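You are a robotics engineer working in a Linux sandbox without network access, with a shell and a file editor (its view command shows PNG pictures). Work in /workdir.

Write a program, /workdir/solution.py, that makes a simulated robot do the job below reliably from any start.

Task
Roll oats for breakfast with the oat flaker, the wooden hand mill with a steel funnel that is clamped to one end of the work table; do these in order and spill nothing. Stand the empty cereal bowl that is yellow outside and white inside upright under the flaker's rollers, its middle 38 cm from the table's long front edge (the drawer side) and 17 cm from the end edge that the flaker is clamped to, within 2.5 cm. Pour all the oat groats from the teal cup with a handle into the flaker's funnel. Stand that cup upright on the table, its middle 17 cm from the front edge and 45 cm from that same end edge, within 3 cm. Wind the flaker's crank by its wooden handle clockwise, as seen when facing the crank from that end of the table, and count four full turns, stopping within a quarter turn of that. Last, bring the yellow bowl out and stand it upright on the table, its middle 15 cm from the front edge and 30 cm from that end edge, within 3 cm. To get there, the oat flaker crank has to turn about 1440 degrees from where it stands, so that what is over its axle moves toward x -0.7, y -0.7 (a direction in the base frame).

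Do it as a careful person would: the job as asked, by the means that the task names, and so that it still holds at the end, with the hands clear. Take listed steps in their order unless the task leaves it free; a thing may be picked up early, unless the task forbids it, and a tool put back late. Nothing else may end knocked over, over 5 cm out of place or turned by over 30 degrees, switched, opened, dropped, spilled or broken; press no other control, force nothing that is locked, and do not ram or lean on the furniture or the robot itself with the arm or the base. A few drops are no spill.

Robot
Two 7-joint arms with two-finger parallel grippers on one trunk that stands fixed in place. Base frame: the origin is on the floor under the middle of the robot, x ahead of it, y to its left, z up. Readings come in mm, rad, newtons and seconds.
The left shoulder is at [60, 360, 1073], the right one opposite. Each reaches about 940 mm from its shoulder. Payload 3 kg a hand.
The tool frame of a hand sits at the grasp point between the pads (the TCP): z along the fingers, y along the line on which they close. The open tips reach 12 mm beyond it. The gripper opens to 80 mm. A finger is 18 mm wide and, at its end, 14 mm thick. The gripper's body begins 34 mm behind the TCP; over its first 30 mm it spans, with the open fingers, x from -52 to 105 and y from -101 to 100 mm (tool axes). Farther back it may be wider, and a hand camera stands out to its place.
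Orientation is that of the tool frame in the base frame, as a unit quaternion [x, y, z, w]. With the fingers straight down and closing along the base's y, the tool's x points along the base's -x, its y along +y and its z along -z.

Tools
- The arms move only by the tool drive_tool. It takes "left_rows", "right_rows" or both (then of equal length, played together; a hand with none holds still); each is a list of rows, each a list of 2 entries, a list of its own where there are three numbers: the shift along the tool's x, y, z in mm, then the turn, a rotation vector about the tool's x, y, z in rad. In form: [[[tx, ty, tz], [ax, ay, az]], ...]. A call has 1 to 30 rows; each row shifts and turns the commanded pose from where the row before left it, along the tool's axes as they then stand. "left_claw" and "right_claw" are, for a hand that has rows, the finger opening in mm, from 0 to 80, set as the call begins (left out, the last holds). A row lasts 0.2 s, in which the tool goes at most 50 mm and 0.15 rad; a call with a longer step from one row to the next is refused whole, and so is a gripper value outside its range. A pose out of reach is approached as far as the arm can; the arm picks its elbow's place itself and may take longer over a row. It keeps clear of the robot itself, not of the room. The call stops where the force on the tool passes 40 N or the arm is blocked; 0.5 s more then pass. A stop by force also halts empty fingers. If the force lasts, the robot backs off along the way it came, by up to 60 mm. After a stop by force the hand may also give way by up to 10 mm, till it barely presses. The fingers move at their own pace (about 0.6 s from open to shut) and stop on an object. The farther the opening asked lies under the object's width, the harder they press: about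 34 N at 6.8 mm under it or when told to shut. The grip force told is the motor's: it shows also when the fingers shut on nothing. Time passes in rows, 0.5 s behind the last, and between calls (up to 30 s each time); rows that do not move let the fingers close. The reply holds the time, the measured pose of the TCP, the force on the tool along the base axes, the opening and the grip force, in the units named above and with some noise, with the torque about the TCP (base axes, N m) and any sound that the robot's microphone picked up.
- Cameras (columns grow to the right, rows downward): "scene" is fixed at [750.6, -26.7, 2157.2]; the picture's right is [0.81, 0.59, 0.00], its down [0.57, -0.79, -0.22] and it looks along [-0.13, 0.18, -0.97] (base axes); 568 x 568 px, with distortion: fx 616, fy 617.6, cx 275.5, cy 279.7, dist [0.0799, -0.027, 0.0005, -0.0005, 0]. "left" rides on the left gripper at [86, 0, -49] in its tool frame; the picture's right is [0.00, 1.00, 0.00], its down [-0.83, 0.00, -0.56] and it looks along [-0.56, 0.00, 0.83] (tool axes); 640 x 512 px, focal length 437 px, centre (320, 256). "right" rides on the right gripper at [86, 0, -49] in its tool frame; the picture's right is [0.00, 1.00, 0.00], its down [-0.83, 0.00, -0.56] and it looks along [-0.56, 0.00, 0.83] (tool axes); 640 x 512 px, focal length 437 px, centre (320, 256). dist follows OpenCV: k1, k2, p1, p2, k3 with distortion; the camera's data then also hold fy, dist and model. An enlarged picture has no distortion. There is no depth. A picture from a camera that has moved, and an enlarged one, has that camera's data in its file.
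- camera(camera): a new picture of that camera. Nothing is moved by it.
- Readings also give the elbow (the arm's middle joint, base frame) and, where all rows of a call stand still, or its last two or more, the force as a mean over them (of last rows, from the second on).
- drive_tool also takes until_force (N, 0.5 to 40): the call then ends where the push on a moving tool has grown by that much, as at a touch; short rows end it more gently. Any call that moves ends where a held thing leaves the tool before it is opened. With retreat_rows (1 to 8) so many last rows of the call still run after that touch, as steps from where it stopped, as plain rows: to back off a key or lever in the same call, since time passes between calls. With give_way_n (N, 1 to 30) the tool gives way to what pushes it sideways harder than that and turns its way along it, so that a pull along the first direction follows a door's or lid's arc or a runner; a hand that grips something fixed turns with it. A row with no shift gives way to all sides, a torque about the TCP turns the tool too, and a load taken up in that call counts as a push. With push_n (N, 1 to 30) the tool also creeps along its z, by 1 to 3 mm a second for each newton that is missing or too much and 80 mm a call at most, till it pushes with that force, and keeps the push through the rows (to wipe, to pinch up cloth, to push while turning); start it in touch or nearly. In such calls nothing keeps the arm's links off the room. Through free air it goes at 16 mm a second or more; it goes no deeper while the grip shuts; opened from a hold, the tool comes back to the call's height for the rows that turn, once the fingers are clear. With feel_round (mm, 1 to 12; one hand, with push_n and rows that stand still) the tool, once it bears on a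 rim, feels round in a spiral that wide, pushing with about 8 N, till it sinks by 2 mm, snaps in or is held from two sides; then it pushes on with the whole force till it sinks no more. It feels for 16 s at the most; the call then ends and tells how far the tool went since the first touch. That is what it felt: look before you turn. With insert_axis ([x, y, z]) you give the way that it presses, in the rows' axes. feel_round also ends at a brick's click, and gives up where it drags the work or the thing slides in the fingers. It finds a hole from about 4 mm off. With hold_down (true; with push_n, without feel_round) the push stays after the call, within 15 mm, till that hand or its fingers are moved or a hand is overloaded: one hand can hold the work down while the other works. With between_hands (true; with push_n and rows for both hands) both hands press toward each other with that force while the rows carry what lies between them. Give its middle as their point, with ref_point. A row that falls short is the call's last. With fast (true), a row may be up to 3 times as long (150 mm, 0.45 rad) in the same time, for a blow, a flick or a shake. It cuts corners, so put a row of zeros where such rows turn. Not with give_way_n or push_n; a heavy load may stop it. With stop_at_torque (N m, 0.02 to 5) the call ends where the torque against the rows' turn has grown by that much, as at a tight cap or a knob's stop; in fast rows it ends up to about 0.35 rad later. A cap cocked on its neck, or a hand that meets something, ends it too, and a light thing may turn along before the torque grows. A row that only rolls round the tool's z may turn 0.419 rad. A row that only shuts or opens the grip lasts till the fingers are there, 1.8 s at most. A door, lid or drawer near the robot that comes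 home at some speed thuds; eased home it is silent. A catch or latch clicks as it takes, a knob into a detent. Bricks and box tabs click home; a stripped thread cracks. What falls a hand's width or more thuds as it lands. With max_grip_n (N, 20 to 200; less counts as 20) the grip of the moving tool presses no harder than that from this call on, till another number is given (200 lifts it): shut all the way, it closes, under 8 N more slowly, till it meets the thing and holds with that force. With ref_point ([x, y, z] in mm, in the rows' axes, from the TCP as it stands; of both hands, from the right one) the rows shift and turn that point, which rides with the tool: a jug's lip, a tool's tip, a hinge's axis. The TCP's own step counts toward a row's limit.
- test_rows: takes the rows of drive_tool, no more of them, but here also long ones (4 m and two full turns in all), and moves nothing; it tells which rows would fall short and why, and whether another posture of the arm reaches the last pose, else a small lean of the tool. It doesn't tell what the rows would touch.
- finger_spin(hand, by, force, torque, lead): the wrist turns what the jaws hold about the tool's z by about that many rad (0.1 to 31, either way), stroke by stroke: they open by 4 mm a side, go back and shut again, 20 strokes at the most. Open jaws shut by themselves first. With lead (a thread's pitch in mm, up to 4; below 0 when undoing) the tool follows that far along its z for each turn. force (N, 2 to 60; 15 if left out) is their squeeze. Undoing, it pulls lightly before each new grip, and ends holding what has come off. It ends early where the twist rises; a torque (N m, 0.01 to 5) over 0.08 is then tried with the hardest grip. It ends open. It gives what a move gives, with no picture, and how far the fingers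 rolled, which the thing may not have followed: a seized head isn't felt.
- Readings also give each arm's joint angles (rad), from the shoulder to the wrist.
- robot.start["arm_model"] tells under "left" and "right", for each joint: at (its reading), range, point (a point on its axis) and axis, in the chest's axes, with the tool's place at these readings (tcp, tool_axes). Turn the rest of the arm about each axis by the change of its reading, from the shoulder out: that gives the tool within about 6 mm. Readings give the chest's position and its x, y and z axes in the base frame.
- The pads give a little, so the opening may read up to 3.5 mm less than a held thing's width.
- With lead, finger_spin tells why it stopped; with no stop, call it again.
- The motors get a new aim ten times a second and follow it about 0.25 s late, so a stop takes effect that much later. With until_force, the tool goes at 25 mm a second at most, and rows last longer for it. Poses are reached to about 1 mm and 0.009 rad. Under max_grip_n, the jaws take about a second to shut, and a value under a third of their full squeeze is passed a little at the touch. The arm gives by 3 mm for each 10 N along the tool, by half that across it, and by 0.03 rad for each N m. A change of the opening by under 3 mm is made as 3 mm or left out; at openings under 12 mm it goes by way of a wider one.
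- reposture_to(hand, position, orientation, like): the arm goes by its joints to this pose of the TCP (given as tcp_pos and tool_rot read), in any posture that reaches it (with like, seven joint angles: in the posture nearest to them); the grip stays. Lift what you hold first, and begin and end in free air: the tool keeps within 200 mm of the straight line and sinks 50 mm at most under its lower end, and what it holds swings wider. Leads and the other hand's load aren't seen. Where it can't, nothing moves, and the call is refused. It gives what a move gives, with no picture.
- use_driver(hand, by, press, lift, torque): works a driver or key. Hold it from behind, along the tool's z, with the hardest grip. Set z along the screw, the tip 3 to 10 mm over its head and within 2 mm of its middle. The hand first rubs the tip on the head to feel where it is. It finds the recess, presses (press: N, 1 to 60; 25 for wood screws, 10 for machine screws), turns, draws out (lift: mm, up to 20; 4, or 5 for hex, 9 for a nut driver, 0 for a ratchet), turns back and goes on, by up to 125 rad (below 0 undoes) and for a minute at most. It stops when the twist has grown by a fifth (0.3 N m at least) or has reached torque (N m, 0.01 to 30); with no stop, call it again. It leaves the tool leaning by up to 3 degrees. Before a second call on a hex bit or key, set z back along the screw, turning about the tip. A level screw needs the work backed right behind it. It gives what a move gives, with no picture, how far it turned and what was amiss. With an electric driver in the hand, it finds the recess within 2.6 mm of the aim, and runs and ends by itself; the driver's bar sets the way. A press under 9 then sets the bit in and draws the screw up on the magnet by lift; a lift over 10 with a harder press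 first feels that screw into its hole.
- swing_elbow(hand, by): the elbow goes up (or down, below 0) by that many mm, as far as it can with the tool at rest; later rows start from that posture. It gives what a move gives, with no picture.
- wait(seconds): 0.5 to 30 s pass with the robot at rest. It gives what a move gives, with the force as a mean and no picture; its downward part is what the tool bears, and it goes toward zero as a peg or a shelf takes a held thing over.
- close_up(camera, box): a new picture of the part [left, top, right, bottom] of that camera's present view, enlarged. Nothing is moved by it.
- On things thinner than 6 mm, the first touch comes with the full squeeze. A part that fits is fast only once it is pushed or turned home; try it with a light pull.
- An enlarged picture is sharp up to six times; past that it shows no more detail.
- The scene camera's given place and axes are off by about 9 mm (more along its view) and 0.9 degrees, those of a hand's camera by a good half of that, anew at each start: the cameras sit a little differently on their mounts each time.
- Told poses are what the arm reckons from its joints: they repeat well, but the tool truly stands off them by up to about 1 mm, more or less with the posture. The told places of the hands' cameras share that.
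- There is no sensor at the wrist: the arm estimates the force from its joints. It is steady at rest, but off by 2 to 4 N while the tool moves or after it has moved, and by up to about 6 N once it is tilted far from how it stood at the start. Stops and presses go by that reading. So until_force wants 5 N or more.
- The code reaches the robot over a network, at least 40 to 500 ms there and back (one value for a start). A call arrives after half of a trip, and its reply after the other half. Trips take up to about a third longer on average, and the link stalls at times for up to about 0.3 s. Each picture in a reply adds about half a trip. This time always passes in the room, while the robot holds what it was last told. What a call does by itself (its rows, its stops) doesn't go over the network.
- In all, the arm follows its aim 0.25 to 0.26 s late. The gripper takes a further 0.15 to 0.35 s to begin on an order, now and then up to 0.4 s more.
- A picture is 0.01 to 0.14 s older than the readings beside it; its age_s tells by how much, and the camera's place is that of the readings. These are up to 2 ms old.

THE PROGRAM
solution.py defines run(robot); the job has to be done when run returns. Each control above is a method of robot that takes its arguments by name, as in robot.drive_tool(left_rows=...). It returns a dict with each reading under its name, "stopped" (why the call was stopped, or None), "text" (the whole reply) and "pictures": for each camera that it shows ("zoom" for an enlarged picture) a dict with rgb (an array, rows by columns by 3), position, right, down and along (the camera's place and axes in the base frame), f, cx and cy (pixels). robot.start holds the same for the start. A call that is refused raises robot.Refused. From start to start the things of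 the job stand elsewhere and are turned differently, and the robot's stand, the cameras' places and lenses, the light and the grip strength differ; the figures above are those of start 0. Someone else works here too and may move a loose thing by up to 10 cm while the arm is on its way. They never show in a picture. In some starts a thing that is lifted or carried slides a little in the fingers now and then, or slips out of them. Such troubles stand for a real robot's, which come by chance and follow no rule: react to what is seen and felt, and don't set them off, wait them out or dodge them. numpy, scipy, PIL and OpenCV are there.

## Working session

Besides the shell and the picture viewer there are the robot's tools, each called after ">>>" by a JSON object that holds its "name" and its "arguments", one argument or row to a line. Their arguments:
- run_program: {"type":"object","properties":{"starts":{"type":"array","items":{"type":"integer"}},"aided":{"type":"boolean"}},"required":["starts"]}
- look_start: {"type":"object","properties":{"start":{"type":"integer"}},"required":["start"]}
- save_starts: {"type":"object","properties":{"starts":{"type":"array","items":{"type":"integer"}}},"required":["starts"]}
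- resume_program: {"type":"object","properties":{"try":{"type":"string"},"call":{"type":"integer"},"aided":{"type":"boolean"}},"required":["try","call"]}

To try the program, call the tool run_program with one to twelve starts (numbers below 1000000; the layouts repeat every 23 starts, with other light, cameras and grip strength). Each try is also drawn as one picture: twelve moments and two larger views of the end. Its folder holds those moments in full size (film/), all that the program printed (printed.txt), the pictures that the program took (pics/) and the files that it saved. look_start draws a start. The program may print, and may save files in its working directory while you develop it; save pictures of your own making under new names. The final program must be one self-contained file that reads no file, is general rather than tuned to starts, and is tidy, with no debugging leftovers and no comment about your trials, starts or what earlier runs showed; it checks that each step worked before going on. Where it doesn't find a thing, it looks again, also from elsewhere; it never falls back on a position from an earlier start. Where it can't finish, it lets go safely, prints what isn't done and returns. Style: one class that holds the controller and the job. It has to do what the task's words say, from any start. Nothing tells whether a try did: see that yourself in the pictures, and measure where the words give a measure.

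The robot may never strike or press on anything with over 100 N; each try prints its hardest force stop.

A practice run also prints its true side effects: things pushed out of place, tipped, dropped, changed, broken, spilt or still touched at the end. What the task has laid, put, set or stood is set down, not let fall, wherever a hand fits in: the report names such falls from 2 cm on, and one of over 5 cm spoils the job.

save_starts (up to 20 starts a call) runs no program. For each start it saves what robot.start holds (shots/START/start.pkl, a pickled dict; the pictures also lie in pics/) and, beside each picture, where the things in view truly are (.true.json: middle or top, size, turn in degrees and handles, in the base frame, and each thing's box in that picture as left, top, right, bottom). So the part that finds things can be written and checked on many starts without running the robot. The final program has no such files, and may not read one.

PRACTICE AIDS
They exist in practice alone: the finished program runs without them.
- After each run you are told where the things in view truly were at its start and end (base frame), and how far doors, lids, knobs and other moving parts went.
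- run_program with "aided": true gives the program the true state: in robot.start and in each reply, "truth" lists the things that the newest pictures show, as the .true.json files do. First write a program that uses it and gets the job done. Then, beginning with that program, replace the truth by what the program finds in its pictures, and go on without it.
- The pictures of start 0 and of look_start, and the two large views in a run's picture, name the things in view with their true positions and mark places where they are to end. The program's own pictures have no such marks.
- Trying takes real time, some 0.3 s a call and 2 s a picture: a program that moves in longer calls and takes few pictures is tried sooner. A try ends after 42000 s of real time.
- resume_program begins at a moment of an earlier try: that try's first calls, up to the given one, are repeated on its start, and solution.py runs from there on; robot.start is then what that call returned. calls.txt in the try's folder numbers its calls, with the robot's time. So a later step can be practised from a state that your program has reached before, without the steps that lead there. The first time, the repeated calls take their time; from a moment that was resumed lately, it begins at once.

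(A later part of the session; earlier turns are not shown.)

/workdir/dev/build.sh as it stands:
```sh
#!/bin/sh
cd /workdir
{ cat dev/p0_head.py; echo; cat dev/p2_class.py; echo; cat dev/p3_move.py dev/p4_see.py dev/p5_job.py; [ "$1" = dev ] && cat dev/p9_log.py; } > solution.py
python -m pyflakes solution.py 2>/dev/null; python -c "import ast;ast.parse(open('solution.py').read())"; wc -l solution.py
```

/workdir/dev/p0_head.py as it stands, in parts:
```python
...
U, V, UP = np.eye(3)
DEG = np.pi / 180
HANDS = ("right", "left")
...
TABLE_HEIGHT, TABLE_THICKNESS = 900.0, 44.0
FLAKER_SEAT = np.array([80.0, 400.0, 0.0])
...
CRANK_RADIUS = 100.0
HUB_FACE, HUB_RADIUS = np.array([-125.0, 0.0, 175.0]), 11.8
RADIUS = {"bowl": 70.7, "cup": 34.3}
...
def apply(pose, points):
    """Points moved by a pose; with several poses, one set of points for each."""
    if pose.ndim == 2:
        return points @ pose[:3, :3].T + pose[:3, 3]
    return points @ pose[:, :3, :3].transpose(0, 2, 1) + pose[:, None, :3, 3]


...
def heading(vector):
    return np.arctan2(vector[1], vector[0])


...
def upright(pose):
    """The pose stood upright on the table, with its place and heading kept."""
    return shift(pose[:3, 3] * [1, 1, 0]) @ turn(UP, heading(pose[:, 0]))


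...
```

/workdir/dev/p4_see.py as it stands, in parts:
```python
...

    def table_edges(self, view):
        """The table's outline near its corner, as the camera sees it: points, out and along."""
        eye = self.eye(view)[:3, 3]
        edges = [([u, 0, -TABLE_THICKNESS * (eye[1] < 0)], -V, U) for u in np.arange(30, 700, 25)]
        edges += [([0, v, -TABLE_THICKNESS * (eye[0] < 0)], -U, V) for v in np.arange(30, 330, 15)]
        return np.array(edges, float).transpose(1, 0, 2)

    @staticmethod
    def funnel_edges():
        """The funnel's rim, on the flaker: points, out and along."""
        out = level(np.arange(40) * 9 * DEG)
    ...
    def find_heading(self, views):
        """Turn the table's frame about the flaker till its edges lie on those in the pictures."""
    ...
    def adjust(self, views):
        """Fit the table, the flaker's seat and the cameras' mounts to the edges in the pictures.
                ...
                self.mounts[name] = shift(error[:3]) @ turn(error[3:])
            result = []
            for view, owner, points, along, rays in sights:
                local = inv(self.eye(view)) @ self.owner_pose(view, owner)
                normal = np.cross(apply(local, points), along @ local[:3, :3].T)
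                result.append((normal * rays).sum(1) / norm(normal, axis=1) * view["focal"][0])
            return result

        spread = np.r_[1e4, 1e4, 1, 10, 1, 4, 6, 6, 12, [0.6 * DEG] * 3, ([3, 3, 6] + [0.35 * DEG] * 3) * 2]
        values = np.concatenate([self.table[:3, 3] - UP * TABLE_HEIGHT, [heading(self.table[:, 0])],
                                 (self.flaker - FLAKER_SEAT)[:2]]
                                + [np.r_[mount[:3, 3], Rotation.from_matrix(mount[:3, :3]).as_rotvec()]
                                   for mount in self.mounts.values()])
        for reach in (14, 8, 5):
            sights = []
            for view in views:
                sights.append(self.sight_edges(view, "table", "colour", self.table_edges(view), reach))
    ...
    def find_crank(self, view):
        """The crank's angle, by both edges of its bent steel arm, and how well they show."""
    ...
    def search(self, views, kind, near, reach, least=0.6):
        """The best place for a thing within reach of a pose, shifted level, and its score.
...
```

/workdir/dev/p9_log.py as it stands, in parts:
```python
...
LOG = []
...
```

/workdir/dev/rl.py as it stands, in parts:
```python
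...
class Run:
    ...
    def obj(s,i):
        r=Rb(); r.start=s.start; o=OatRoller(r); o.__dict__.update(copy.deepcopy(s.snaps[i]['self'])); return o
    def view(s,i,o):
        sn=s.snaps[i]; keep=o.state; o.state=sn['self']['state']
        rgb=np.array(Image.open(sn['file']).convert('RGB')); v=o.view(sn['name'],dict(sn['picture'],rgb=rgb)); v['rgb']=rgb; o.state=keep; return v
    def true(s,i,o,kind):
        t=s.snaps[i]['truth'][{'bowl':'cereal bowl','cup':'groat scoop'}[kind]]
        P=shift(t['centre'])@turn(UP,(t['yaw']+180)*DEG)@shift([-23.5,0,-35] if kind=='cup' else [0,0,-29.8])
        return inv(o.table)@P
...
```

```bash
cd /workdir && cat dev/p9_log.py dev/p8_survey.py dev/rl.py
```

```text
# ======== dev logging ========
import pickle, sys, time, copy, traceback
np.set_printoptions(suppress=True, precision=1, linewidth=250)
LOG = []
def dprint(*a): LOG.append(' '.join(map(str, a)))
class Proxy:
    def __init__(s, robot):
        s.r = robot; s.start = robot.start; s.Refused = robot.Refused; s.n = 0; s.truth = {}; s.fresh = set(); s.take(robot.start); s.log = []
        s.T = None
        if 'work table' in s.truth:
            s.T = shift(s.truth['work table']['top']) @ turn(UP, -45 * DEG) @ shift([-950, -400, 0])
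    def take(s, rep):
        if rep.get('truth') and rep.get('pictures'):
            s.fresh = set()
            for t in rep['truth']: s.truth[t['name']] = t; s.fresh.add(t['name'])
    def __getattr__(s, name):
        f = getattr(s.r, name)
        def call(**k):
            s.n += 1
            try: rep = f(**k)
            except s.Refused as e:
                dprint(f'   #{s.n} {name} REFUSED {e}'); raise
            s.take(rep)
            s.log.append((s.n, name, k, {a: b for a, b in rep.items() if a not in ('pictures', 'text')}))
            extra = [l for l in rep['text'].split('\n') if not l.startswith(('left', 'right', 'chest', 'time'))] if name in ('drive_tool', 'reposture_to', 'wait') else []
            if extra: dprint(f"   #{s.n} t{rep.get('time_s')} {name}", ' | '.join(extra)[:230])
            return rep
        return call
def pose_s(P):
    return '(%.1f,%.1f,%.1f h%.0f t%.1f)' % (*P[:3, 3], heading(P[:, 0]) / DEG, np.arccos(min(P[2, 2], 1)) / DEG)
class Dev(OatRoller):
    snaps = []; depth = 0
    def tru(s, kind, P):
        R = s.robot; name = {'bowl': 'cereal bowl', 'cup': 'groat scoop'}[kind]
        if R.T is None or name not in R.truth: return ''
        t = R.truth[name]; c = apply(inv(R.T), np.array(t['centre'], float))
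        mine = apply(inv(R.T) @ s.table @ P, np.array([23.5, 0, 35]) if kind == 'cup' else np.array([0, 0, 29.8]))
        return f" TRUE{'' if name in R.fresh else '(old)'} {c} h{wrap((t['yaw'] + 225) * DEG) / DEG:.0f} t{t['tilt']} ERR {mine - c}"
    def say(s, *a):
        dprint(f"#{s.robot.n} t{s.state['time_s']:.0f}", *a)
    def view(s, name, picture=None):
        given = picture is not None
        picture = picture or s.robot.camera(camera=name)['pictures'][name]
        v = super().view(name, picture)
        d = {k: copy.deepcopy(x) for k, x in s.__dict__.items() if k in ('table', 'flaker', 'mounts', 'things', 'held', 'crank_angle', 'command')}
        d['state'] = {k: x for k, x in s.state.items() if k not in ('pictures', 'text', 'arm_model', 'truth')}
        s.snaps.append(dict(given=given, n=s.robot.n, name=name, by=[sys._getframe(i).f_code.co_name for i in range(1, 5)], self=d, truth=dict(s.robot.truth), fresh=set(s.robot.fresh),
                            picture={k: x for k, x in picture.items() if k != 'rgb'}))
        return v
    def adjust(s, views):
        r = super().adjust(views); out = ''
        if s.robot.T is not None:
            E = inv(s.robot.T) @ s.table; out = f'TABLE ERR {E[:3, 3]} {heading(E[:, 0]) / DEG:.2f} FLAKER ERR {apply(E, s.flaker) - FLAKER_SEAT}'
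        s.say('adjust', len(views), {k: round(float(x), 2) for k, x in r.items()}, s.table[:3, 3], '%.2f' % (heading(s.table[:, 0]) / DEG), s.flaker, out); return r
    def find_funnel(s, *a):
        r = super().find_funnel(*a); s.say('funnel', a[0]['name'], [(round(float(q), 2), p[:2].tolist()) for q, p in r]); return r
    def search(s, views, kind, *a):
        P, q = super().search(views, kind, *a); s.q = q; s.P = P; return P, q
    def sight(s, view, kind, *a, **k):
        r = super().sight(view, kind, *a, **k)
        P = s.P if kind == 'bowl' or not r else shift(s.P[:3, 3]) @ turn(UP, heading(s.things[kind][:, 0]))
        s.say('sight', view['name'], kind, r, '%.2f' % s.q, pose_s(P), s.tru(kind, P)); return r
    def fit_held(s, views):
        hand, kind, old = s.held; g, q = super().fit_held(views); P = s.pose(hand) @ g
        s.say('held', kind, '%.2f' % q, 'w%.1f' % s.width(hand), pose_s(s.pose(hand) @ old), '->', pose_s(P), s.tru(kind, P)); return g, q
    def groats_in(s, *a):
        r = super().groats_in(*a); s.say('groats %.3f' % r); return r
    def find_crank(s, v):
        a, q = super().find_crank(v); s.say('crank seen', v['name'], '%.1f %.2f' % (a / DEG, q), s.robot.truth.get('oat flaker crank', {}).get('now')); return a, q
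    def best_plan(s, planner):
        t = time.time(); p = super().best_plan(planner)
        s.say('plan', sys._getframe(1).f_code.co_name, p and (p['hand'], round(float(p['cost']), 2), pose_s(p['spot']) if 'spot' in p else np.array(p['hold']) / DEG), '%.0fs' % (time.time() - t)); return p
    def travel(s, hand, goal):
        r = super().travel(hand, goal); e = np.abs(s.joints(hand) - goal).max()
        if not r or e > 0.2: s.say('TRAVEL', hand, r, '%.2f' % e, sys._getframe(1).f_code.co_name)
        return r
    def move(s, hand, way, **k):
        r = super().move(hand, way, **k); by = sys._getframe(1).f_code.co_name
        if not r: s.say('move short' if by == 'lower' else 'MOVE SHORT', by, hand, (s.pose(hand) - way[-1])[:3, 3], s.state[hand + '_wrist_force'], 'w', s.width(hand))
        if by == 'stroke' and len(way) > 1: s.last = f"off {(s.pose(hand) - way[-1])[:3, 3]} F {apply(turn(UP, 45 * DEG), np.array(s.state[hand + '_wrist_force']))} w {s.width(hand)}"
        return r
    def grasp(s, hand, kind):
        r = super().grasp(hand, kind); s.gw = s.width(hand)
        if kind != 'crank' or not r: s.say('grasp', hand, kind, r, s.width(hand), s.state[hand + '_grasp_force'], s.state[hand + '_wrist_force'])
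        return r
    def stroke(s, *a):
        s.last = ''; r = super().stroke(*a); s.say('stroke', r, '%.1f' % (s.crank_angle / DEG), getattr(s, 'gw', 0), s.last); return r
    def tip_out(s, *a):
        r = super().tip_out(*a); s.say('tip_out', r); return r
    def follows(s, *a):
        r = super().follows(*a)
        if not r: s.say('NOT FOLLOWED')
        return r
def run(robot):
    t = time.time(); R = Proxy(robot); o = Dev(R)
    try: o.run()
    except Exception: print(traceback.format_exc())
    o.say('end', '%.0fs real' % (time.time() - t))
    open('dev.txt', 'w').write('\n'.join(LOG) + '\n')
    pickle.dump(dict(snaps=o.snaps, log=R.log, T=R.T, start={k: x for k, x in robot.start.items() if k != 'pictures'}), open('log.pkl', 'wb'))

def _run(self):
    self.survey(); self.locate()
    for hand, kind in (('right', 'bowl'), ('right', 'cup'), ('left', 'bowl')):
        for v in self.look_at(hand, self.things[kind][:3, 3] + UP * 60, 200, (50, 70)):
            self.sight(v, kind, self.things[kind], 130)
        if kind != 'bowl': self.rest()
    self.see_crank()
    print({k: np.r_[m[:3, 3], Rotation.from_matrix(m[:3, :3]).as_rotvec() / DEG] for k, m in self.mounts.items()})
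Dev.run = _run
import sys,json,pickle,glob,copy,time,os; sys.path.insert(0,'/workdir/dev')
import numpy as np
from PIL import Image
exec(''.join(open(f'/workdir/dev/{n}.py').read()+'\n' for n in('p0_head','p2_class','p3_move','p4_see','p5_job')))
np.set_printoptions(suppress=True,precision=1,linewidth=220)
class Rb: Refused=Exception
class Run:
    def __init__(s,d):
        s.d=d=d if '/' in d else '/workdir/runs/'+d
        L=pickle.load(open(d+'/log.pkl','rb')); s.__dict__.update(L)
        s.files=sorted(f for f in glob.glob(d+'/pics/*.png') if '/000_' not in f); k=0
        for i,sn in enumerate(s.snaps):
            if sn.get('given',i in(0,3,6)): sn['file']=f"{d}/pics/000_{sn['name']}.png"
            else:
                sn['file']=s.files[k] if k<len(s.files) else None; k+=1
    def obj(s,i):
        r=Rb(); r.start=s.start; o=OatRoller(r); o.__dict__.update(copy.deepcopy(s.snaps[i]['self'])); return o
    def view(s,i,o):
        sn=s.snaps[i]; keep=o.state; o.state=sn['self']['state']
        rgb=np.array(Image.open(sn['file']).convert('RGB')); v=o.view(sn['name'],dict(sn['picture'],rgb=rgb)); v['rgb']=rgb; o.state=keep; return v
    def true(s,i,o,kind):
        t=s.snaps[i]['truth'][{'bowl':'cereal bowl','cup':'groat scoop'}[kind]]
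        P=shift(t['centre'])@turn(UP,(t['yaw']+180)*DEG)@shift([-23.5,0,-35] if kind=='cup' else [0,0,-29.8])
        return inv(o.table)@P
def draw(o,v,sets,sc=2):
    im=cv2.resize(v['rgb'],None,fx=sc,fy=sc,interpolation=cv2.INTER_CUBIC)
    for pts,c in sets:
        for x,y in o.pixels(v,np.array(pts,float)): cv2.circle(im,(int((x+.5)*sc),int((y+.5)*sc)),max(1,sc//2+0),c,-1)
    return im
def sheet(ims,cols,out='/tmp/m.png',w=None):
    h=max(i.shape[0] for i in ims); W=max(i.shape[1] for i in ims)
    S=np.zeros((h*((len(ims)+cols-1)//cols),W*cols,3),np.uint8)
    for k,i in enumerate(ims): S[k//cols*h:k//cols*h+i.shape[0],k%cols*W:k%cols*W+i.shape[1]]=i
    im=Image.fromarray(S)
    if w: im=im.resize((w,int(w*im.height/im.width)),Image.LANCZOS)
    im.save(out)
ring=level(np.arange(72)*5*DEG)
```

View /workdir/start0/pics/000_scene.png

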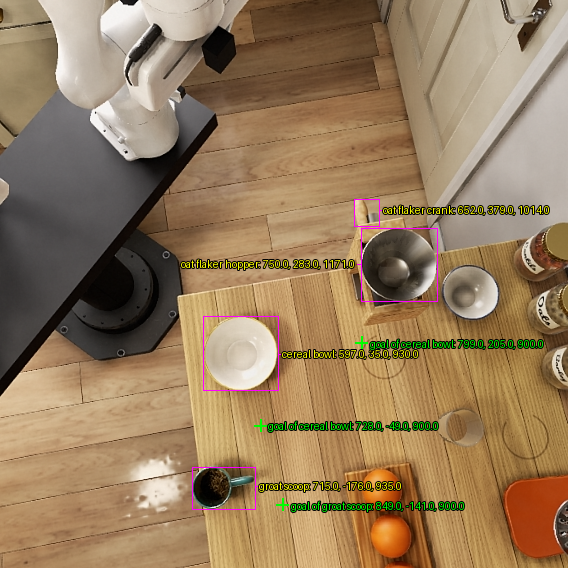

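```bash
cd /workdir && grep -H adjust runs/008_*/dev.txt; cat shots/0/pics/*scene*.true.json 2>/dev/null | head -c 3500; ls shots/0 shots/0/*
```

```text
{"time_s": 0.0, "things": [{"name": "cereal bowl", "centre": [597.0, 35.0, 930.0], "size": [144.0, 137.0, 59.0], "yaw": 152.0, "tilt": 0, "foot_top_z": [900.0, 959.0], "box": [203, 316, 278, 390]}, {"name": "work table", "top": [1365.0, -332.0, 900.0], "size": [1800.0, 740.0], "yaw": -45.0}, {"name": "groat scoop", "centre": [715.0, -176.0, 935.0], "size": [115.0, 68.0, 70.0], "yaw": -135.0, "tilt": 0, "foot_top_z": [900.0, 970.0], "box": [192, 467, 255, 509]}, {"name": "oat flaker hopper", "centre": [750.0, 283.0, 1171.0], "size": [120.0, 114.0, 61.0], "yaw": -135.0, "tilt": 0, "foot_top_z": [1140.0, 1202.0], "box": [361, 228, 437, 301]}, {"name": "oat flaker crank", "centre": [652.0, 379.0, 1014.0], "handles": [[636.0, 397.0, 975.0]], "moves": "turns", "axis": [0.71, -0.71, 0.0], "pivot": [668.0, 365.0, 1075.0], "now": 0.0, "shut_open": [0.0, 360.0], "box": [354, 199, 379, 226]}]}shots/0/start.pkl

shots/0:
pics
start.pkl

shots/0/pics:
000_left.json
000_left.png
000_left.true.json
000_right.json
000_right.png
000_right.true.json
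000_scene.json
000_scene.png
000_scene.true.jsongrep: runs/008_*/dev.txt: No such file or directory
```

```bash
cd /workdir && ls runs/008_start0 && grep -h adjust runs/008_*/printed.txt
```

```text
calls.txt
film
film.png
log.pkl
pics
printed.txt
solution.py
#16 t20 adjust 5 {'table': 0.88, 'flaker': 0.91, 'hand': 0.99} [417.8  62.3 899.6] -44.63 [ 79.5 389.5   0. ] TABLE ERR [ 1.4  9.1 -0.4] 0.37 FLAKER ERR [-1.6 -0.9 -0.4]
#18 t23 adjust 6 {'table': 0.94, 'flaker': 0.87, 'hand': 0.98} [418.2  61.6 899.4] -44.54 [ 79.4 389.3   0. ] TABLE ERR [ 2.2  8.8 -0.6] 0.46 FLAKER ERR [-1.6 -1.3 -0.6]
#16 t17 adjust 5 {'table': 0.9, 'flaker': 0.96, 'hand': 0.99} [235.4 -50.6 900.1] -45.00 [ 79.4 398.1   0. ] TABLE ERR [2.5 0.4 0.1] 0.00 FLAKER ERR [ 1.9 -1.5  0.1]
#18 t19 adjust 6 {'table': 0.92, 'flaker': 0.89, 'hand': 0.99} [235.4 -50.4 898.8] -44.99 [ 79.5 398.1   0. ] TABLE ERR [ 2.4  0.5 -1.2] 0.01 FLAKER ERR [ 1.8 -1.4 -1.2]
#18 t24 adjust 5 {'table': 0.93, 'flaker': 0.99, 'hand': 0.92} [376.2  91.9 899.8] -44.94 [ 78.7 399.8   0. ] TABLE ERR [ 1.3  1.3 -0.2] 0.06 FLAKER ERR [-0.5  1.2 -0.2]
#20 t27 adjust 6 {'table': 0.95, 'flaker': 0.87, 'hand': 0.94} [376.9  90.6 899.1] -44.74 [ 78.7 399.4   0. ] TABLE ERR [ 2.7  0.9 -0.9] 0.26 FLAKER ERR [-0.4  0.6 -0.9]
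#16 t16 adjust 5 {'table': 0.89, 'flaker': 0.81, 'hand': 0.96} [ 162.4 -121.7  899.9] -44.73 [ 79.  400.1   0. ] TABLE ERR [ 1.1 -1.1 -0.1] 0.27 FLAKER ERR [-1.7 -0.6 -0.1]
#18 t19 adjust 6 {'table': 0.95, 'flaker': 0.88, 'hand': 0.97} [ 162.9 -120.1  898.6] -44.86 [ 79.3 399.3   0. ] TABLE ERR [ 0.3  0.3 -1.4] 0.14 FLAKER ERR [-1.4 -0.2 -1.4]
#16 t20 adjust 5 {'table': 0.85, 'flaker': 0.94, 'hand': 0.98} [308.5 -43.1 900.3] -44.77 [ 79.9 389.7   0. ] TABLE ERR [-1.4  7.1  0.3] 0.23 FLAKER ERR [-3.1 -2.9  0.3]
#18 t23 adjust 6 {'table': 0.86, 'flaker': 0.86, 'hand': 0.99} [308.5 -45.5 899.3] -44.82 [ 79.6 392.4   0. ] TABLE ERR [ 0.3  5.4 -0.7] 0.18 FLAKER ERR [-1.3 -1.9 -0.7]
#15 t16 adjust 5 {'table': 0.94, 'flaker': 0.86, 'hand': 0.98} [ 305.8 -120.   899.9] -44.91 [ 79.6 395.7   0. ] TABLE ERR [ 0.9  1.1 -0.1] 0.09 FLAKER ERR [-0.1 -3.1 -0.1]
#17 t19 adjust 6 {'table': 0.85, 'flaker': 0.83, 'hand': 0.98} [ 308.6 -116.4  898.5] -44.81 [ 80.2 392.    0. ] TABLE ERR [ 0.4  5.6 -1.5] 0.19 FLAKER ERR [-0.6 -2.1 -1.5]
#16 t17 adjust 5 {'table': 0.88, 'flaker': 0.96, 'hand': 0.98} [ 235.6 -115.2  900.1] -45.03 [ 79.9 393.7   0. ] TABLE ERR [-1.9  5.   0.1] -0.03 FLAKER ERR [-1.8 -1.3  0.1]
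#18 t20 adjust 6 {'table': 0.92, 'flaker': 0.87, 'hand': 0.98} [ 234.6 -120.3  898.6] -45.07 [ 79.2 399.1   0. ] TABLE ERR [ 1.   0.7 -1.4] -0.07 FLAKER ERR [ 0.7 -0.3 -1.4]
#19 t27 adjust 5 {'table': 0.94, 'flaker': 0.96, 'hand': 0.99} [ 445.8 -116.7  899.8] -45.14 [ 80.7 397.1   0. ] TABLE ERR [-2.1  2.6 -0.2] -0.14 FLAKER ERR [-0.5 -0.4 -0.2]
#21 t30 adjust 6 {'table': 0.98, 'flaker': 0.84, 'hand': 0.99} [ 446.  -118.3  898.8] -44.95 [ 80.1 397.2   0. ] TABLE ERR [-0.8  1.7 -1.2] 0.05 FLAKER ERR [-1.1 -1.  -1.2]
```

```bash
cd /workdir && python - <<'E'
import re
p='dev/p4_see.py'; s=open(p).read()
old=s[s.index('    def table_edges'):s.index('    @staticmethod\n    def funnel_edges')]
new='''    def table_edges(self, view):
        """The table's edges near its corner, the lower ones too where they show: points, out and along."""
        eye = self.eye(view)[:3, 3]
        edges = []
        for along, out, lengths in ((U, -V, np.arange(30, 700, 25)), (V, -U, np.arange(30, 330, 15))):
            for depth in (0, TABLE_THICKNESS) if eye @ out > 0 else (0,):
                edges += [(along * length - UP * depth, out, along) for length in lengths]
        return np.array(edges).transpose(1, 0, 2)

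'''
s=s.replace(old,new).replace("spread = np.r_[1e4, 1e4, 1, 10, 1, 4,","spread = np.r_[1e4, 1e4, 1, 10, 1, 2,")
open(p,'w').write(s)
E
cat > dev/off6.py <<'E'
exec(open('/workdir/dev/rl.py').read())
for a in sys.argv[1:]: exec(a)
M=[]
for st in (0,1,2,3,4,14,15,22):
    R=Run(f'008_start{st}'); o=R.obj(8)
    for n in o.mounts: pass
    views=[R.view(i,o) for i in (2,5,7,8,9)]
    o.find_heading(views); r0=o.adjust(views); views.append(R.view(10,o)); r=o.adjust(views)
    E=inv(R.T)@o.table
    print(st,{k:round(float(x),2) for k,x in r.items()},E[:3,3],'%.2f'%(heading(E[:,0])/DEG),o.flaker,apply(E,o.flaker)-FLAKER_SEAT,end=' | ')
    for i in range(11,len(R.snaps)):
        sn=R.snaps[i]
        if 'look_at_crank' in sn['by']: 
            v=R.view(i,o); a,q=o.find_crank(v); print('crank %.0f %.2f'%(a/DEG,q),end=' '); continue
        v=R.view(i,o)
        for kind,nm in(('bowl','cereal bowl'),('cup','groat scoop')):
            if nm in sn['fresh']:
                T=R.true(i,o,kind); P,q=o.search([v],kind,upright(T),40)
                if q>0.7: print(sn['name'][0]+kind[0],(P-T)[:2,3],end=' ')
    print()
    M+=[np.r_[o.mounts[h][:3,3],Rotation.from_matrix(o.mounts[h][:3,:3]).as_rotvec()/DEG*10] for h in HANDS]
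print(np.mean(M,0),np.std(M,0))
E
OMP_NUM_THREADS=1 python dev/off6.py
```

```text
0 {'table': 0.92, 'flaker': 0.88, 'hand': 0.98} [ 0.5 -1.  -0.7] 0.16 [ 79.4 399.3   0. ] [-1.2 -1.5 -0.7] | sb [0.5 1. ] sc [-1.  3.] rb [ 0.5 -0.5] rc [0. 2.] lb [-2.  -1.5] crank 2 0.91 
1 {'table': 0.91, 'flaker': 0.89, 'hand': 0.98} [ 1.8  0.3 -1.5] -0.06 [ 79.6 398.2   0. ] [ 1.8 -1.5 -1.5] | sb [1.5 2.5] sc [-1.  4.] rb [ 2.  -0.5] rb [ 2.5 -1. ] rc [0.5 0.5] lb [2. 2.] crank 3 0.88 
2 {'table': 0.86, 'flaker': 0.87, 'hand': 0.99} [ 1.   0.  -1.1] 0.05 [ 79.5 397.3   0. ] [ 0.1 -2.6 -1.1] | sb [-1.5  1. ] sc [-6.   3.5] rb [-0.5 -1.5] rc [-0.5  1. ] lb [0.  0.5] crank 3 0.88 
3 {'table': 0.91, 'flaker': 0.87, 'hand': 0.98} [ 1.3  0.4 -1.6] -0.07 [ 79.1 399.3   0. ] [ 0.8 -0.3 -1.6] | sb [2.  0.5] sc [0.5 2.5] rb [ 1.  -1.5] rb [ 1.5 -1.5] rc [ 0.5 -1.5] lb [0.5 3. ] crank 2 0.93 
4 {'table': 0.97, 'flaker': 0.83, 'hand': 0.99} [-0.3  1.1 -1.3] 0.10 [ 80.1 397.9   0. ] [-1.  -0.8 -1.3] | sb [0.5 2. ] sc [-4.5  3. ] rb [ 0.  -1.5] rc [0.  0.5] lb [-2.  0.] crank 0 0.82 
14 {'table': 0.94, 'flaker': 0.88, 'hand': 0.94} [ 3.   0.9 -1.1] 0.29 [ 78.7 399.4   0. ] [-0.3  0.7 -1.1] | sb [0.5 3. ] sc [0. 5.] rb [ 0.5 -1.5] rc [0.5 0. ] lb [-0.5  1. ] crank 1 0.91 
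15 {'table': 0.87, 'flaker': 0.86, 'hand': 0.97} [ 0.7 -0.6 -1.6] 0.17 [ 79.3 400.    0. ] [-1.2 -0.4 -1.6] | sb [2.  0.5] sc [0.  2.5] rb [ 0. -1.] rc [-3.   0.5] lb [0. 3.] crank 2 0.91 
22 {'table': 0.91, 'flaker': 0.86, 'hand': 0.98} [ 0.6  0.9 -1.7] 0.06 [ 80.2 396.3   0. ] [ 0.4 -2.7 -1.7] | sb [9.  1.5] sc [6. 4.] rb [ 1.  -1.5] rc [-2.5  4.5] rc [0.5 1.5] lb [ 1.  -0.5] crank 3 0.91 
[-0.5 -3.4  1.7 -1.8 -0.8 -0.7] [3.9 2.9 5.3 3.3 2.3 3.2]
```

```bash
cd /workdir && export OMP_NUM_THREADS=1; (python dev/off6.py "HUB_FACE=np.array([-125.,0,173.])" > /tmp/a.txt &) ; python dev/off6.py "PAD_SIDE=10.5;PAD_TIP=13.5" > /tmp/b.txt; sleep 3; cat /tmp/a.txt /tmp/b.txt
```

```text
0 {'table': 0.92, 'flaker': 0.9, 'hand': 0.99} [ 0.7 -1.  -0. ] 0.22 [ 79.5 399.1   0. ] [-1.3 -1.6 -0. ] | sb [0.5 1. ] sc [-0.5  3. ] rb [ 0.5 -0.5] rc [0. 2.] lb [-2.5 -1.5] crank 2 0.92 
1 {'table': 0.93, 'flaker': 0.95, 'hand': 0.98} [ 1.8  0.1 -0.5] -0.03 [ 79.8 398.5   0. ] [ 1.8 -1.5 -0.5] | sb [1. 2.] sc [-1.5  3.5] rb [ 2.5 -0.5] rb [ 3.5 -1. ] rc [1.  0.5] lb [2. 2.] crank 3 0.89 
2 {'table': 0.87, 'flaker': 0.88, 'hand': 0.99} [ 1.  -0.1 -0.4] 0.07 [ 79.7 397.3   0. ] [ 0.2 -2.8 -0.4] | sb [-1.  1.] sc [-5.5  3.5] rb [ 0.5 -1.5] rc [-0.5  0.5] lb [0.  0.5] crank 3 0.89 
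3 {'table': 0.91, 'flaker': 0.84, 'hand': 0.98} [ 1.5  0.3 -0.9] -0.06 [ 79.1 399.5   0. ] [ 1.  -0.3 -0.9] | sb [2.5 1. ] sc [0.5 2.5] rb [ 1.5 -1.5] rb [ 3.  -5.5] rc [0.5 0. ] lb [0.5 3. ] crank 2 0.92 
4 {'table': 0.97, 'flaker': 0.86, 'hand': 0.99} [-0.2  1.2 -0.7] 0.14 [ 80.2 397.7   0. ] [-1.  -1.  -0.7] | sb [0. 2.] sc [-5.   3.5] rb [ 0.  -1.5] rc [0.  0.5] lb [-2.  0.] crank 0 0.83 
14 {'table': 0.93, 'flaker': 0.89, 'hand': 0.94} [ 3.1  1.  -0.3] 0.33 [ 78.8 399.3   0. ] [-0.4  0.7 -0.3] | sb [0.5 3. ] sc [0. 5.] rb [ 1. -2.] rc [0.5 0. ] lb [-0.5  0.5] crank 1 0.90 
15 {'table': 0.87, 'flaker': 0.87, 'hand': 0.97} [ 0.8 -0.5 -0.8] 0.18 [ 79.4 399.8   0. ] [-1.2 -0.4 -0.8] | sb [2.  0.5] sc [-0.5  2.5] rb [ 1.  -0.5] rc [-1.5  1. ] lb [-0.5  2.5] crank 2 0.89 
22 {'table': 0.91, 'flaker': 0.85, 'hand': 0.98} [ 0.7  0.8 -1. ] 0.09 [ 80.4 396.2   0. ] [ 0.5 -2.9 -1. ] | sb [9.  1.5] sc [6. 4.] rb [ 1. -2.] rc [-3.  3.] rc [0.5 1.5] lb [1. 0.] crank 3 0.91 
[-0.5 -3.4  1.7 -2.1 -0.8 -0.8] [3.9 2.9 5.2 3.4 2.4 3.1]
0 {'table': 0.95, 'flaker': 0.8, 'hand': 0.94} [ 1.5 -1.4 -0.8] 0.32 [ 79.3 399.8   0. ] [-1.5 -1.1 -0.8] | sb [1. 1.] sc [0.5 3.5] rb [ 2.  -1.5] rc [1.5 1. ] lb [-3.5 -1.5] crank 1 0.91 
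1 {'table': 0.93, 'flaker': 0.84, 'hand': 0.96} [ 1.9 -0.7 -2.4] -0.01 [ 79.7 398.    0. ] [ 1.7 -2.7 -2.4] | sb [1.  1.5] sc [-1.5  3. ] rb [ 2.5 -2.5] rb [ 2.5 -3. ] rc [ 1. -1.] lb [0.5 2.5] crank 3 0.89 
2 {'table': 0.86, 'flaker': 0.86, 'hand': 0.93} [ 1.2 -0.6 -2. ] 0.08 [ 79.7 396.6   0. ] [ 0.3 -3.9 -2. ] | sb [-1.  0.] sc [-5.5  3. ] rb [-1.5 -3. ] rc [-2.5  0.5] lb [-1.5  1. ] crank 2 0.87 
3 {'table': 0.92, 'flaker': 0.86, 'hand': 0.94} [ 1.5 -0.3 -2.4] -0.05 [ 79.1 398.9   0. ] [ 1.  -1.4 -2.4] | sb [2.5 0. ] sc [0.5 1.5] rb [ 0.5 -3. ] rb [ 1.  -2.5] rc [-0.5 -2.5] lb [-1.   3.5] crank 2 0.93 
4 {'table': 0.98, 'flaker': 0.76, 'hand': 0.91} [-0.6  1.2 -1.3] 0.04 [ 80.5 399.3   0. ] [-0.3  0.5 -1.3] | sb [1.  3.5] sc [-4.  3.] rb [ 0.5 -3.5] rc [ 1. -1.] lb [-4.  0.] crank -4 0.80 
14 {'table': 0.94, 'flaker': 0.81, 'hand': 0.89} [ 3.8  0.5 -1.4] 0.45 [ 78.7 400.1   0. ] [-0.6  1.3 -1.4] | sb [1.  3.5] sc [1.  5.5] rb [ 0.5 -3. ] rc [ 0.5 -1.5] lb [-2.  1.] crank -1 0.91 
15 {'table': 0.87, 'flaker': 0.87, 'hand': 0.83} [-0.1 -1.7 -2.2] 0.21 [ 79.4 399.7   0. ] [-2.2 -1.8 -2.2] | sb [ 1. -1.] sc [-1.5  1.5] rb [ 0. -4.] rc [-5.  -1.5] lb [-2.  3.] crank 2 0.91 
22 {'table': 0.91, 'flaker': 0.87, 'hand': 0.91} [ 0.8  0.4 -2.5] 0.07 [ 80.5 395.5   0. ] [ 0.7 -4.  -2.5] | sb [10.5  1. ] sc [7.5 4.5] rb [ 1. -3.] rc [-2.5  2.5] rc [ 0.5 -0.5] lb [0.  0.5] crank 2 0.91 
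[-0.5 -5.6  1.6 -3.6 -0.8 -1. ] [3.9 3.  5.5 3.5 2.2 3.1]
```

```bash
cd /workdir && export OMP_NUM_THREADS=1; (python dev/off6.py "HUB_FACE=np.array([-125.,0,173.5]);PAD_SIDE=7.8;PAD_TIP=12" > /tmp/a.txt &) ; python dev/off6.py "HUB_FACE=np.array([-125.,0,174]);PAD_SIDE=8.2;PAD_TIP=11.2" > /tmp/b.txt; sleep 3; cat /tmp/a.txt /tmp/b.txt
```

```text
0 {'table': 0.93, 'flaker': 0.89, 'hand': 0.99} [ 0.2 -0.8 -0.2] 0.13 [ 79.5 398.9   0. ] [-1.1 -1.7 -0.2] | sb [0. 1.] sc [-1.   2.5] rb [0. 0.] rc [-1.   2.5] lb [-2.  -1.5] crank 3 0.92 
1 {'table': 0.92, 'flaker': 0.95, 'hand': 0.98} [ 1.9  0.6 -0.4] -0.06 [ 79.6 398.6   0. ] [ 1.9 -0.9 -0.4] | sb [1.5 2.5] sc [-1.  4.] rb [2.  0.5] rb [3.5 0. ] rc [0.5 1. ] lb [2.5 1.5] crank 3 0.89 
2 {'table': 0.86, 'flaker': 0.88, 'hand': 0.99} [ 0.8  0.3 -0.3] 0.04 [ 79.5 397.5   0. ] [ 0.  -2.1 -0.3] | sb [-1.5  1. ] sc [-5.5  3.5] rb [ 0.  -0.5] rc [0. 1.] lb [0.5 0.5] crank 3 0.88 
3 {'table': 0.92, 'flaker': 0.84, 'hand': 0.98} [ 1.3  0.8 -0.7] -0.07 [ 79.  399.6   0. ] [ 0.8  0.3 -0.7] | sb [2. 1.] sc [0.5 2.5] rb [ 1.5 -0.5] rb [ 3.5 -4.5] rc [1. 1.] lb [1.5 2.5] crank 2 0.92 
4 {'table': 0.98, 'flaker': 0.87, 'hand': 0.99} [-0.6  1.5 -0.8] 0.08 [ 80.1 397.4   0. ] [-1.1 -1.  -0.8] | sb [0. 2.] sc [-5.  3.] rb [ 0.  -0.5] rc [0.  1.5] lb [-1.5  0. ] crank 1 0.82 
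14 {'table': 0.93, 'flaker': 0.88, 'hand': 0.94} [ 2.5  1.1 -0.5] 0.22 [ 78.9 399.1   0. ] [-0.2  0.5 -0.5] | sb [0.5 2.5] sc [-0.5  4.5] rb [ 0.5 -1. ] rc [0.5 1. ] lb [0.5 0.5] crank 2 0.91 
15 {'table': 0.87, 'flaker': 0.85, 'hand': 0.97} [ 1.   0.1 -0.7] 0.16 [ 79.4 399.9   0. ] [-0.8  0.2 -0.7] | sb [2. 1.] sc [0. 3.] rb [1.5 0. ] rc [-0.5  1. ] lb [0.5 2. ] crank 2 0.90 
22 {'table': 0.91, 'flaker': 0.87, 'hand': 0.98} [ 0.6  1.1 -0.8] 0.06 [ 80.2 396.4   0. ] [ 0.4 -2.4 -0.8] | sb [9. 2.] sc [6.  4.5] rb [ 1. -1.] rc [-2.5  4. ] rc [0.5 2. ] lb [ 1.5 -0.5] crank 3 0.91 
[-0.5 -2.3  1.8 -1.  -0.8 -0.6] [3.9 2.9 5.2 3.3 2.4 3.2]
0 {'table': 0.93, 'flaker': 0.93, 'hand': 0.99} [ 0.  -1.  -0.2] 0.11 [ 79.6 399.    0. ] [-1.1 -1.9 -0.2] | sb [0.  0.5] sc [-1.5  2.5] rb [0. 0.] rc [-1.   2.5] lb [-1.5 -1.5] crank 2 0.92 
1 {'table': 0.93, 'flaker': 0.97, 'hand': 0.98} [ 1.4  0.6 -0.4] -0.08 [ 79.7 398.8   0. ] [ 1.7 -0.8 -0.4] | sb [1.  2.5] sc [-1.5  4. ] rb [2. 0.] rb [2.5 0. ] rc [0.  1.5] lb [2.5 1. ] crank 3 0.89 
2 {'table': 0.86, 'flaker': 0.91, 'hand': 0.99} [ 0.6  0.2 -0.5] 0.03 [ 79.6 397.7   0. ] [-0.1 -2.  -0.5] | sb [-1.5  1.5] sc [-6.   3.5] rb [ 0. -1.] rc [0. 1.] lb [1.  0.5] crank 3 0.88 
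3 {'table': 0.92, 'flaker': 0.86, 'hand': 0.98} [ 0.9  0.6 -0.8] -0.08 [ 79.2 399.8   0. ] [ 0.7  0.3 -0.8] | sb [2. 1.] sc [0.  2.5] rb [ 1.5 -1. ] rb [ 2. -1.] rc [ 1.  -0.5] lb [1. 3.] crank 2 0.92 
4 {'table': 0.98, 'flaker': 0.86, 'hand': 0.99} [-0.9  1.3 -0.9] 0.06 [ 80.1 397.6   0. ] [-1.2 -1.  -0.9] | sb [0. 2.] sc [-5.5  2.5] rb [-0.5 -1. ] rc [0. 1.] lb [-1.5  0. ] crank 1 0.82 
14 {'table': 0.93, 'flaker': 0.9, 'hand': 0.94} [ 2.2  0.9 -0.6] 0.20 [ 79.  399.3   0. ] [-0.2  0.5 -0.6] | sb [0.  2.5] sc [0. 4.] rb [ 0.5 -1. ] rc [0.5 1. ] lb [0.5 0.5] crank 2 0.91 
15 {'table': 0.87, 'flaker': 0.9, 'hand': 0.97} [ 0.5  0.1 -0.7] 0.15 [ 79.6 400.    0. ] [-0.9  0.4 -0.7] | sb [2. 1.] sc [0.  3.5] rb [1.5 0.5] rc [-1.5  1. ] lb [0.5 1.5] crank 2 0.90 
22 {'table': 0.91, 'flaker': 0.88, 'hand': 0.98} [ 0.3  1.1 -0.9] 0.06 [ 80.3 396.7   0. ] [ 0.3 -2.1 -0.9] | sb [9. 2.] sc [6.5 4.5] rb [ 0.5 -1. ] rc [-2.5  5. ] rc [0.5 2. ] lb [ 1.5 -0.5] crank 3 0.91 
[-0.5 -2.1  0.9 -0.9 -0.7 -0.5] [3.9 2.9 5.2 3.3 2.3 3.1]
```

```bash
cd /workdir && sed -i 's/^PAD_SIDE, PAD_THICKNESS, PAD_HEEL, PAD_TIP = .*/PAD_SIDE, PAD_THICKNESS, PAD_HEEL, PAD_TIP = 8.0, 9.8, -4.0, 11.3/; s/np.array(\[-125.0, 0.0, 175.0\]), 11.8/np.array([-125.0, 0.0, 174.0]), 11.8/' dev/p0_head.py && python - <<'E'
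p='/workdir/dev/p9_log.py'; s=open(p).read()
s=s.replace("    open('dev.txt', 'w').write('\\n'.join(LOG) + '\\n')\n","    open('dev.txt', 'w').write('\\n'.join(LOG) + '\\n')\n")
open(p,'w').write(s)
E
sh dev/build.sh dev
```

```text
1331 solution.py
```

>>> {"name": "run_program", "arguments": {
  "starts": [1,2],
  "aided": true
}}

```text
start 1: the program ran to its end; ended at 404 s after 220 calls; force stops 0; side effects: none; picture: runs/009_start1/film.png
truly, at the start (base frame, mm): cereal bowl middle [422.0, -84.0, 930.0], turned 42.0 degrees; work table top [1188.0, -438.0, 900.0], turned -45.0 degrees; groat scoop middle [521.0, -164.0, 935.0], turned -135.0 degrees; oat flaker hopper middle [573.0, 177.0, 1171.0], turned -135.0 degrees; oat flaker crank middle [475.0, 273.0, 1014.0], turned to 0.0 degrees (shut 0.0, open 360.0)
truly, at the end (base frame, mm): cereal bowl middle [549.0, -156.0, 930.0], turned 69.0 degrees; work table top [1188.0, -438.0, 900.0], turned -45.0 degrees; groat scoop middle [676.0, -238.0, 935.0], turned -107.0 degrees; oat flaker hopper middle [573.0, 177.0, 1171.0], turned -135.0 degrees; oat flaker crank middle [476.0, 274.0, 1014.0], turned to 1441.1 degrees (shut 0.0, open 360.0)
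truly, parts that move: oat flaker crank turns from 0 (shut) to 360 (open) degrees: 0 at the start, 0 to 1441.1 on the way, 1441.1 at the end; left work table drawer slides from 0 (shut) to 429 (open) mm: 0 at the start, 0 to 0 on the way, 0 at the end
Done: the oats are rolled, and the cup and the bowl stand at their places.

start 2: the program ran to its end; ended at 408 s after 214 calls; force stops 0; side effects: none; picture: runs/009_start2/film.png
truly, at the start (base frame, mm): cereal bowl middle [491.0, 18.0, 930.0], turned 115.0 degrees; work table top [1259.0, -438.0, 900.0], turned -45.0 degrees; groat scoop middle [674.0, -358.0, 935.0], turned -135.0 degrees; oat flaker hopper middle [643.0, 177.0, 1171.0], turned -135.0 degrees; oat flaker crank middle [546.0, 273.0, 1014.0], turned to 0.0 degrees (shut 0.0, open 360.0)
truly, at the end (base frame, mm): cereal bowl middle [690.0, 99.0, 930.0], turned 58.0 degrees; work table top [1259.0, -438.0, 900.0], turned -45.0 degrees; groat scoop middle [749.0, -234.0, 935.0], turned -118.0 degrees; oat flaker hopper middle [643.0, 177.0, 1171.0], turned -135.0 degrees; oat flaker crank middle [583.0, 310.0, 1043.0], turned to 1139.0 degrees (shut 0.0, open 360.0)
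truly, parts that move: oat flaker crank turns from 0 (shut) to 360 (open) degrees: 0 at the start, 0 to 1139 on the way, 1139 at the end; left work table drawer slides from 0 (shut) to 429 (open) mm: 0 at the start, 0 to 0 on the way, 0 at the end
Stopped: the crank could not be wound all the way. Not done: winding the crank; bringing the bowl out.
```

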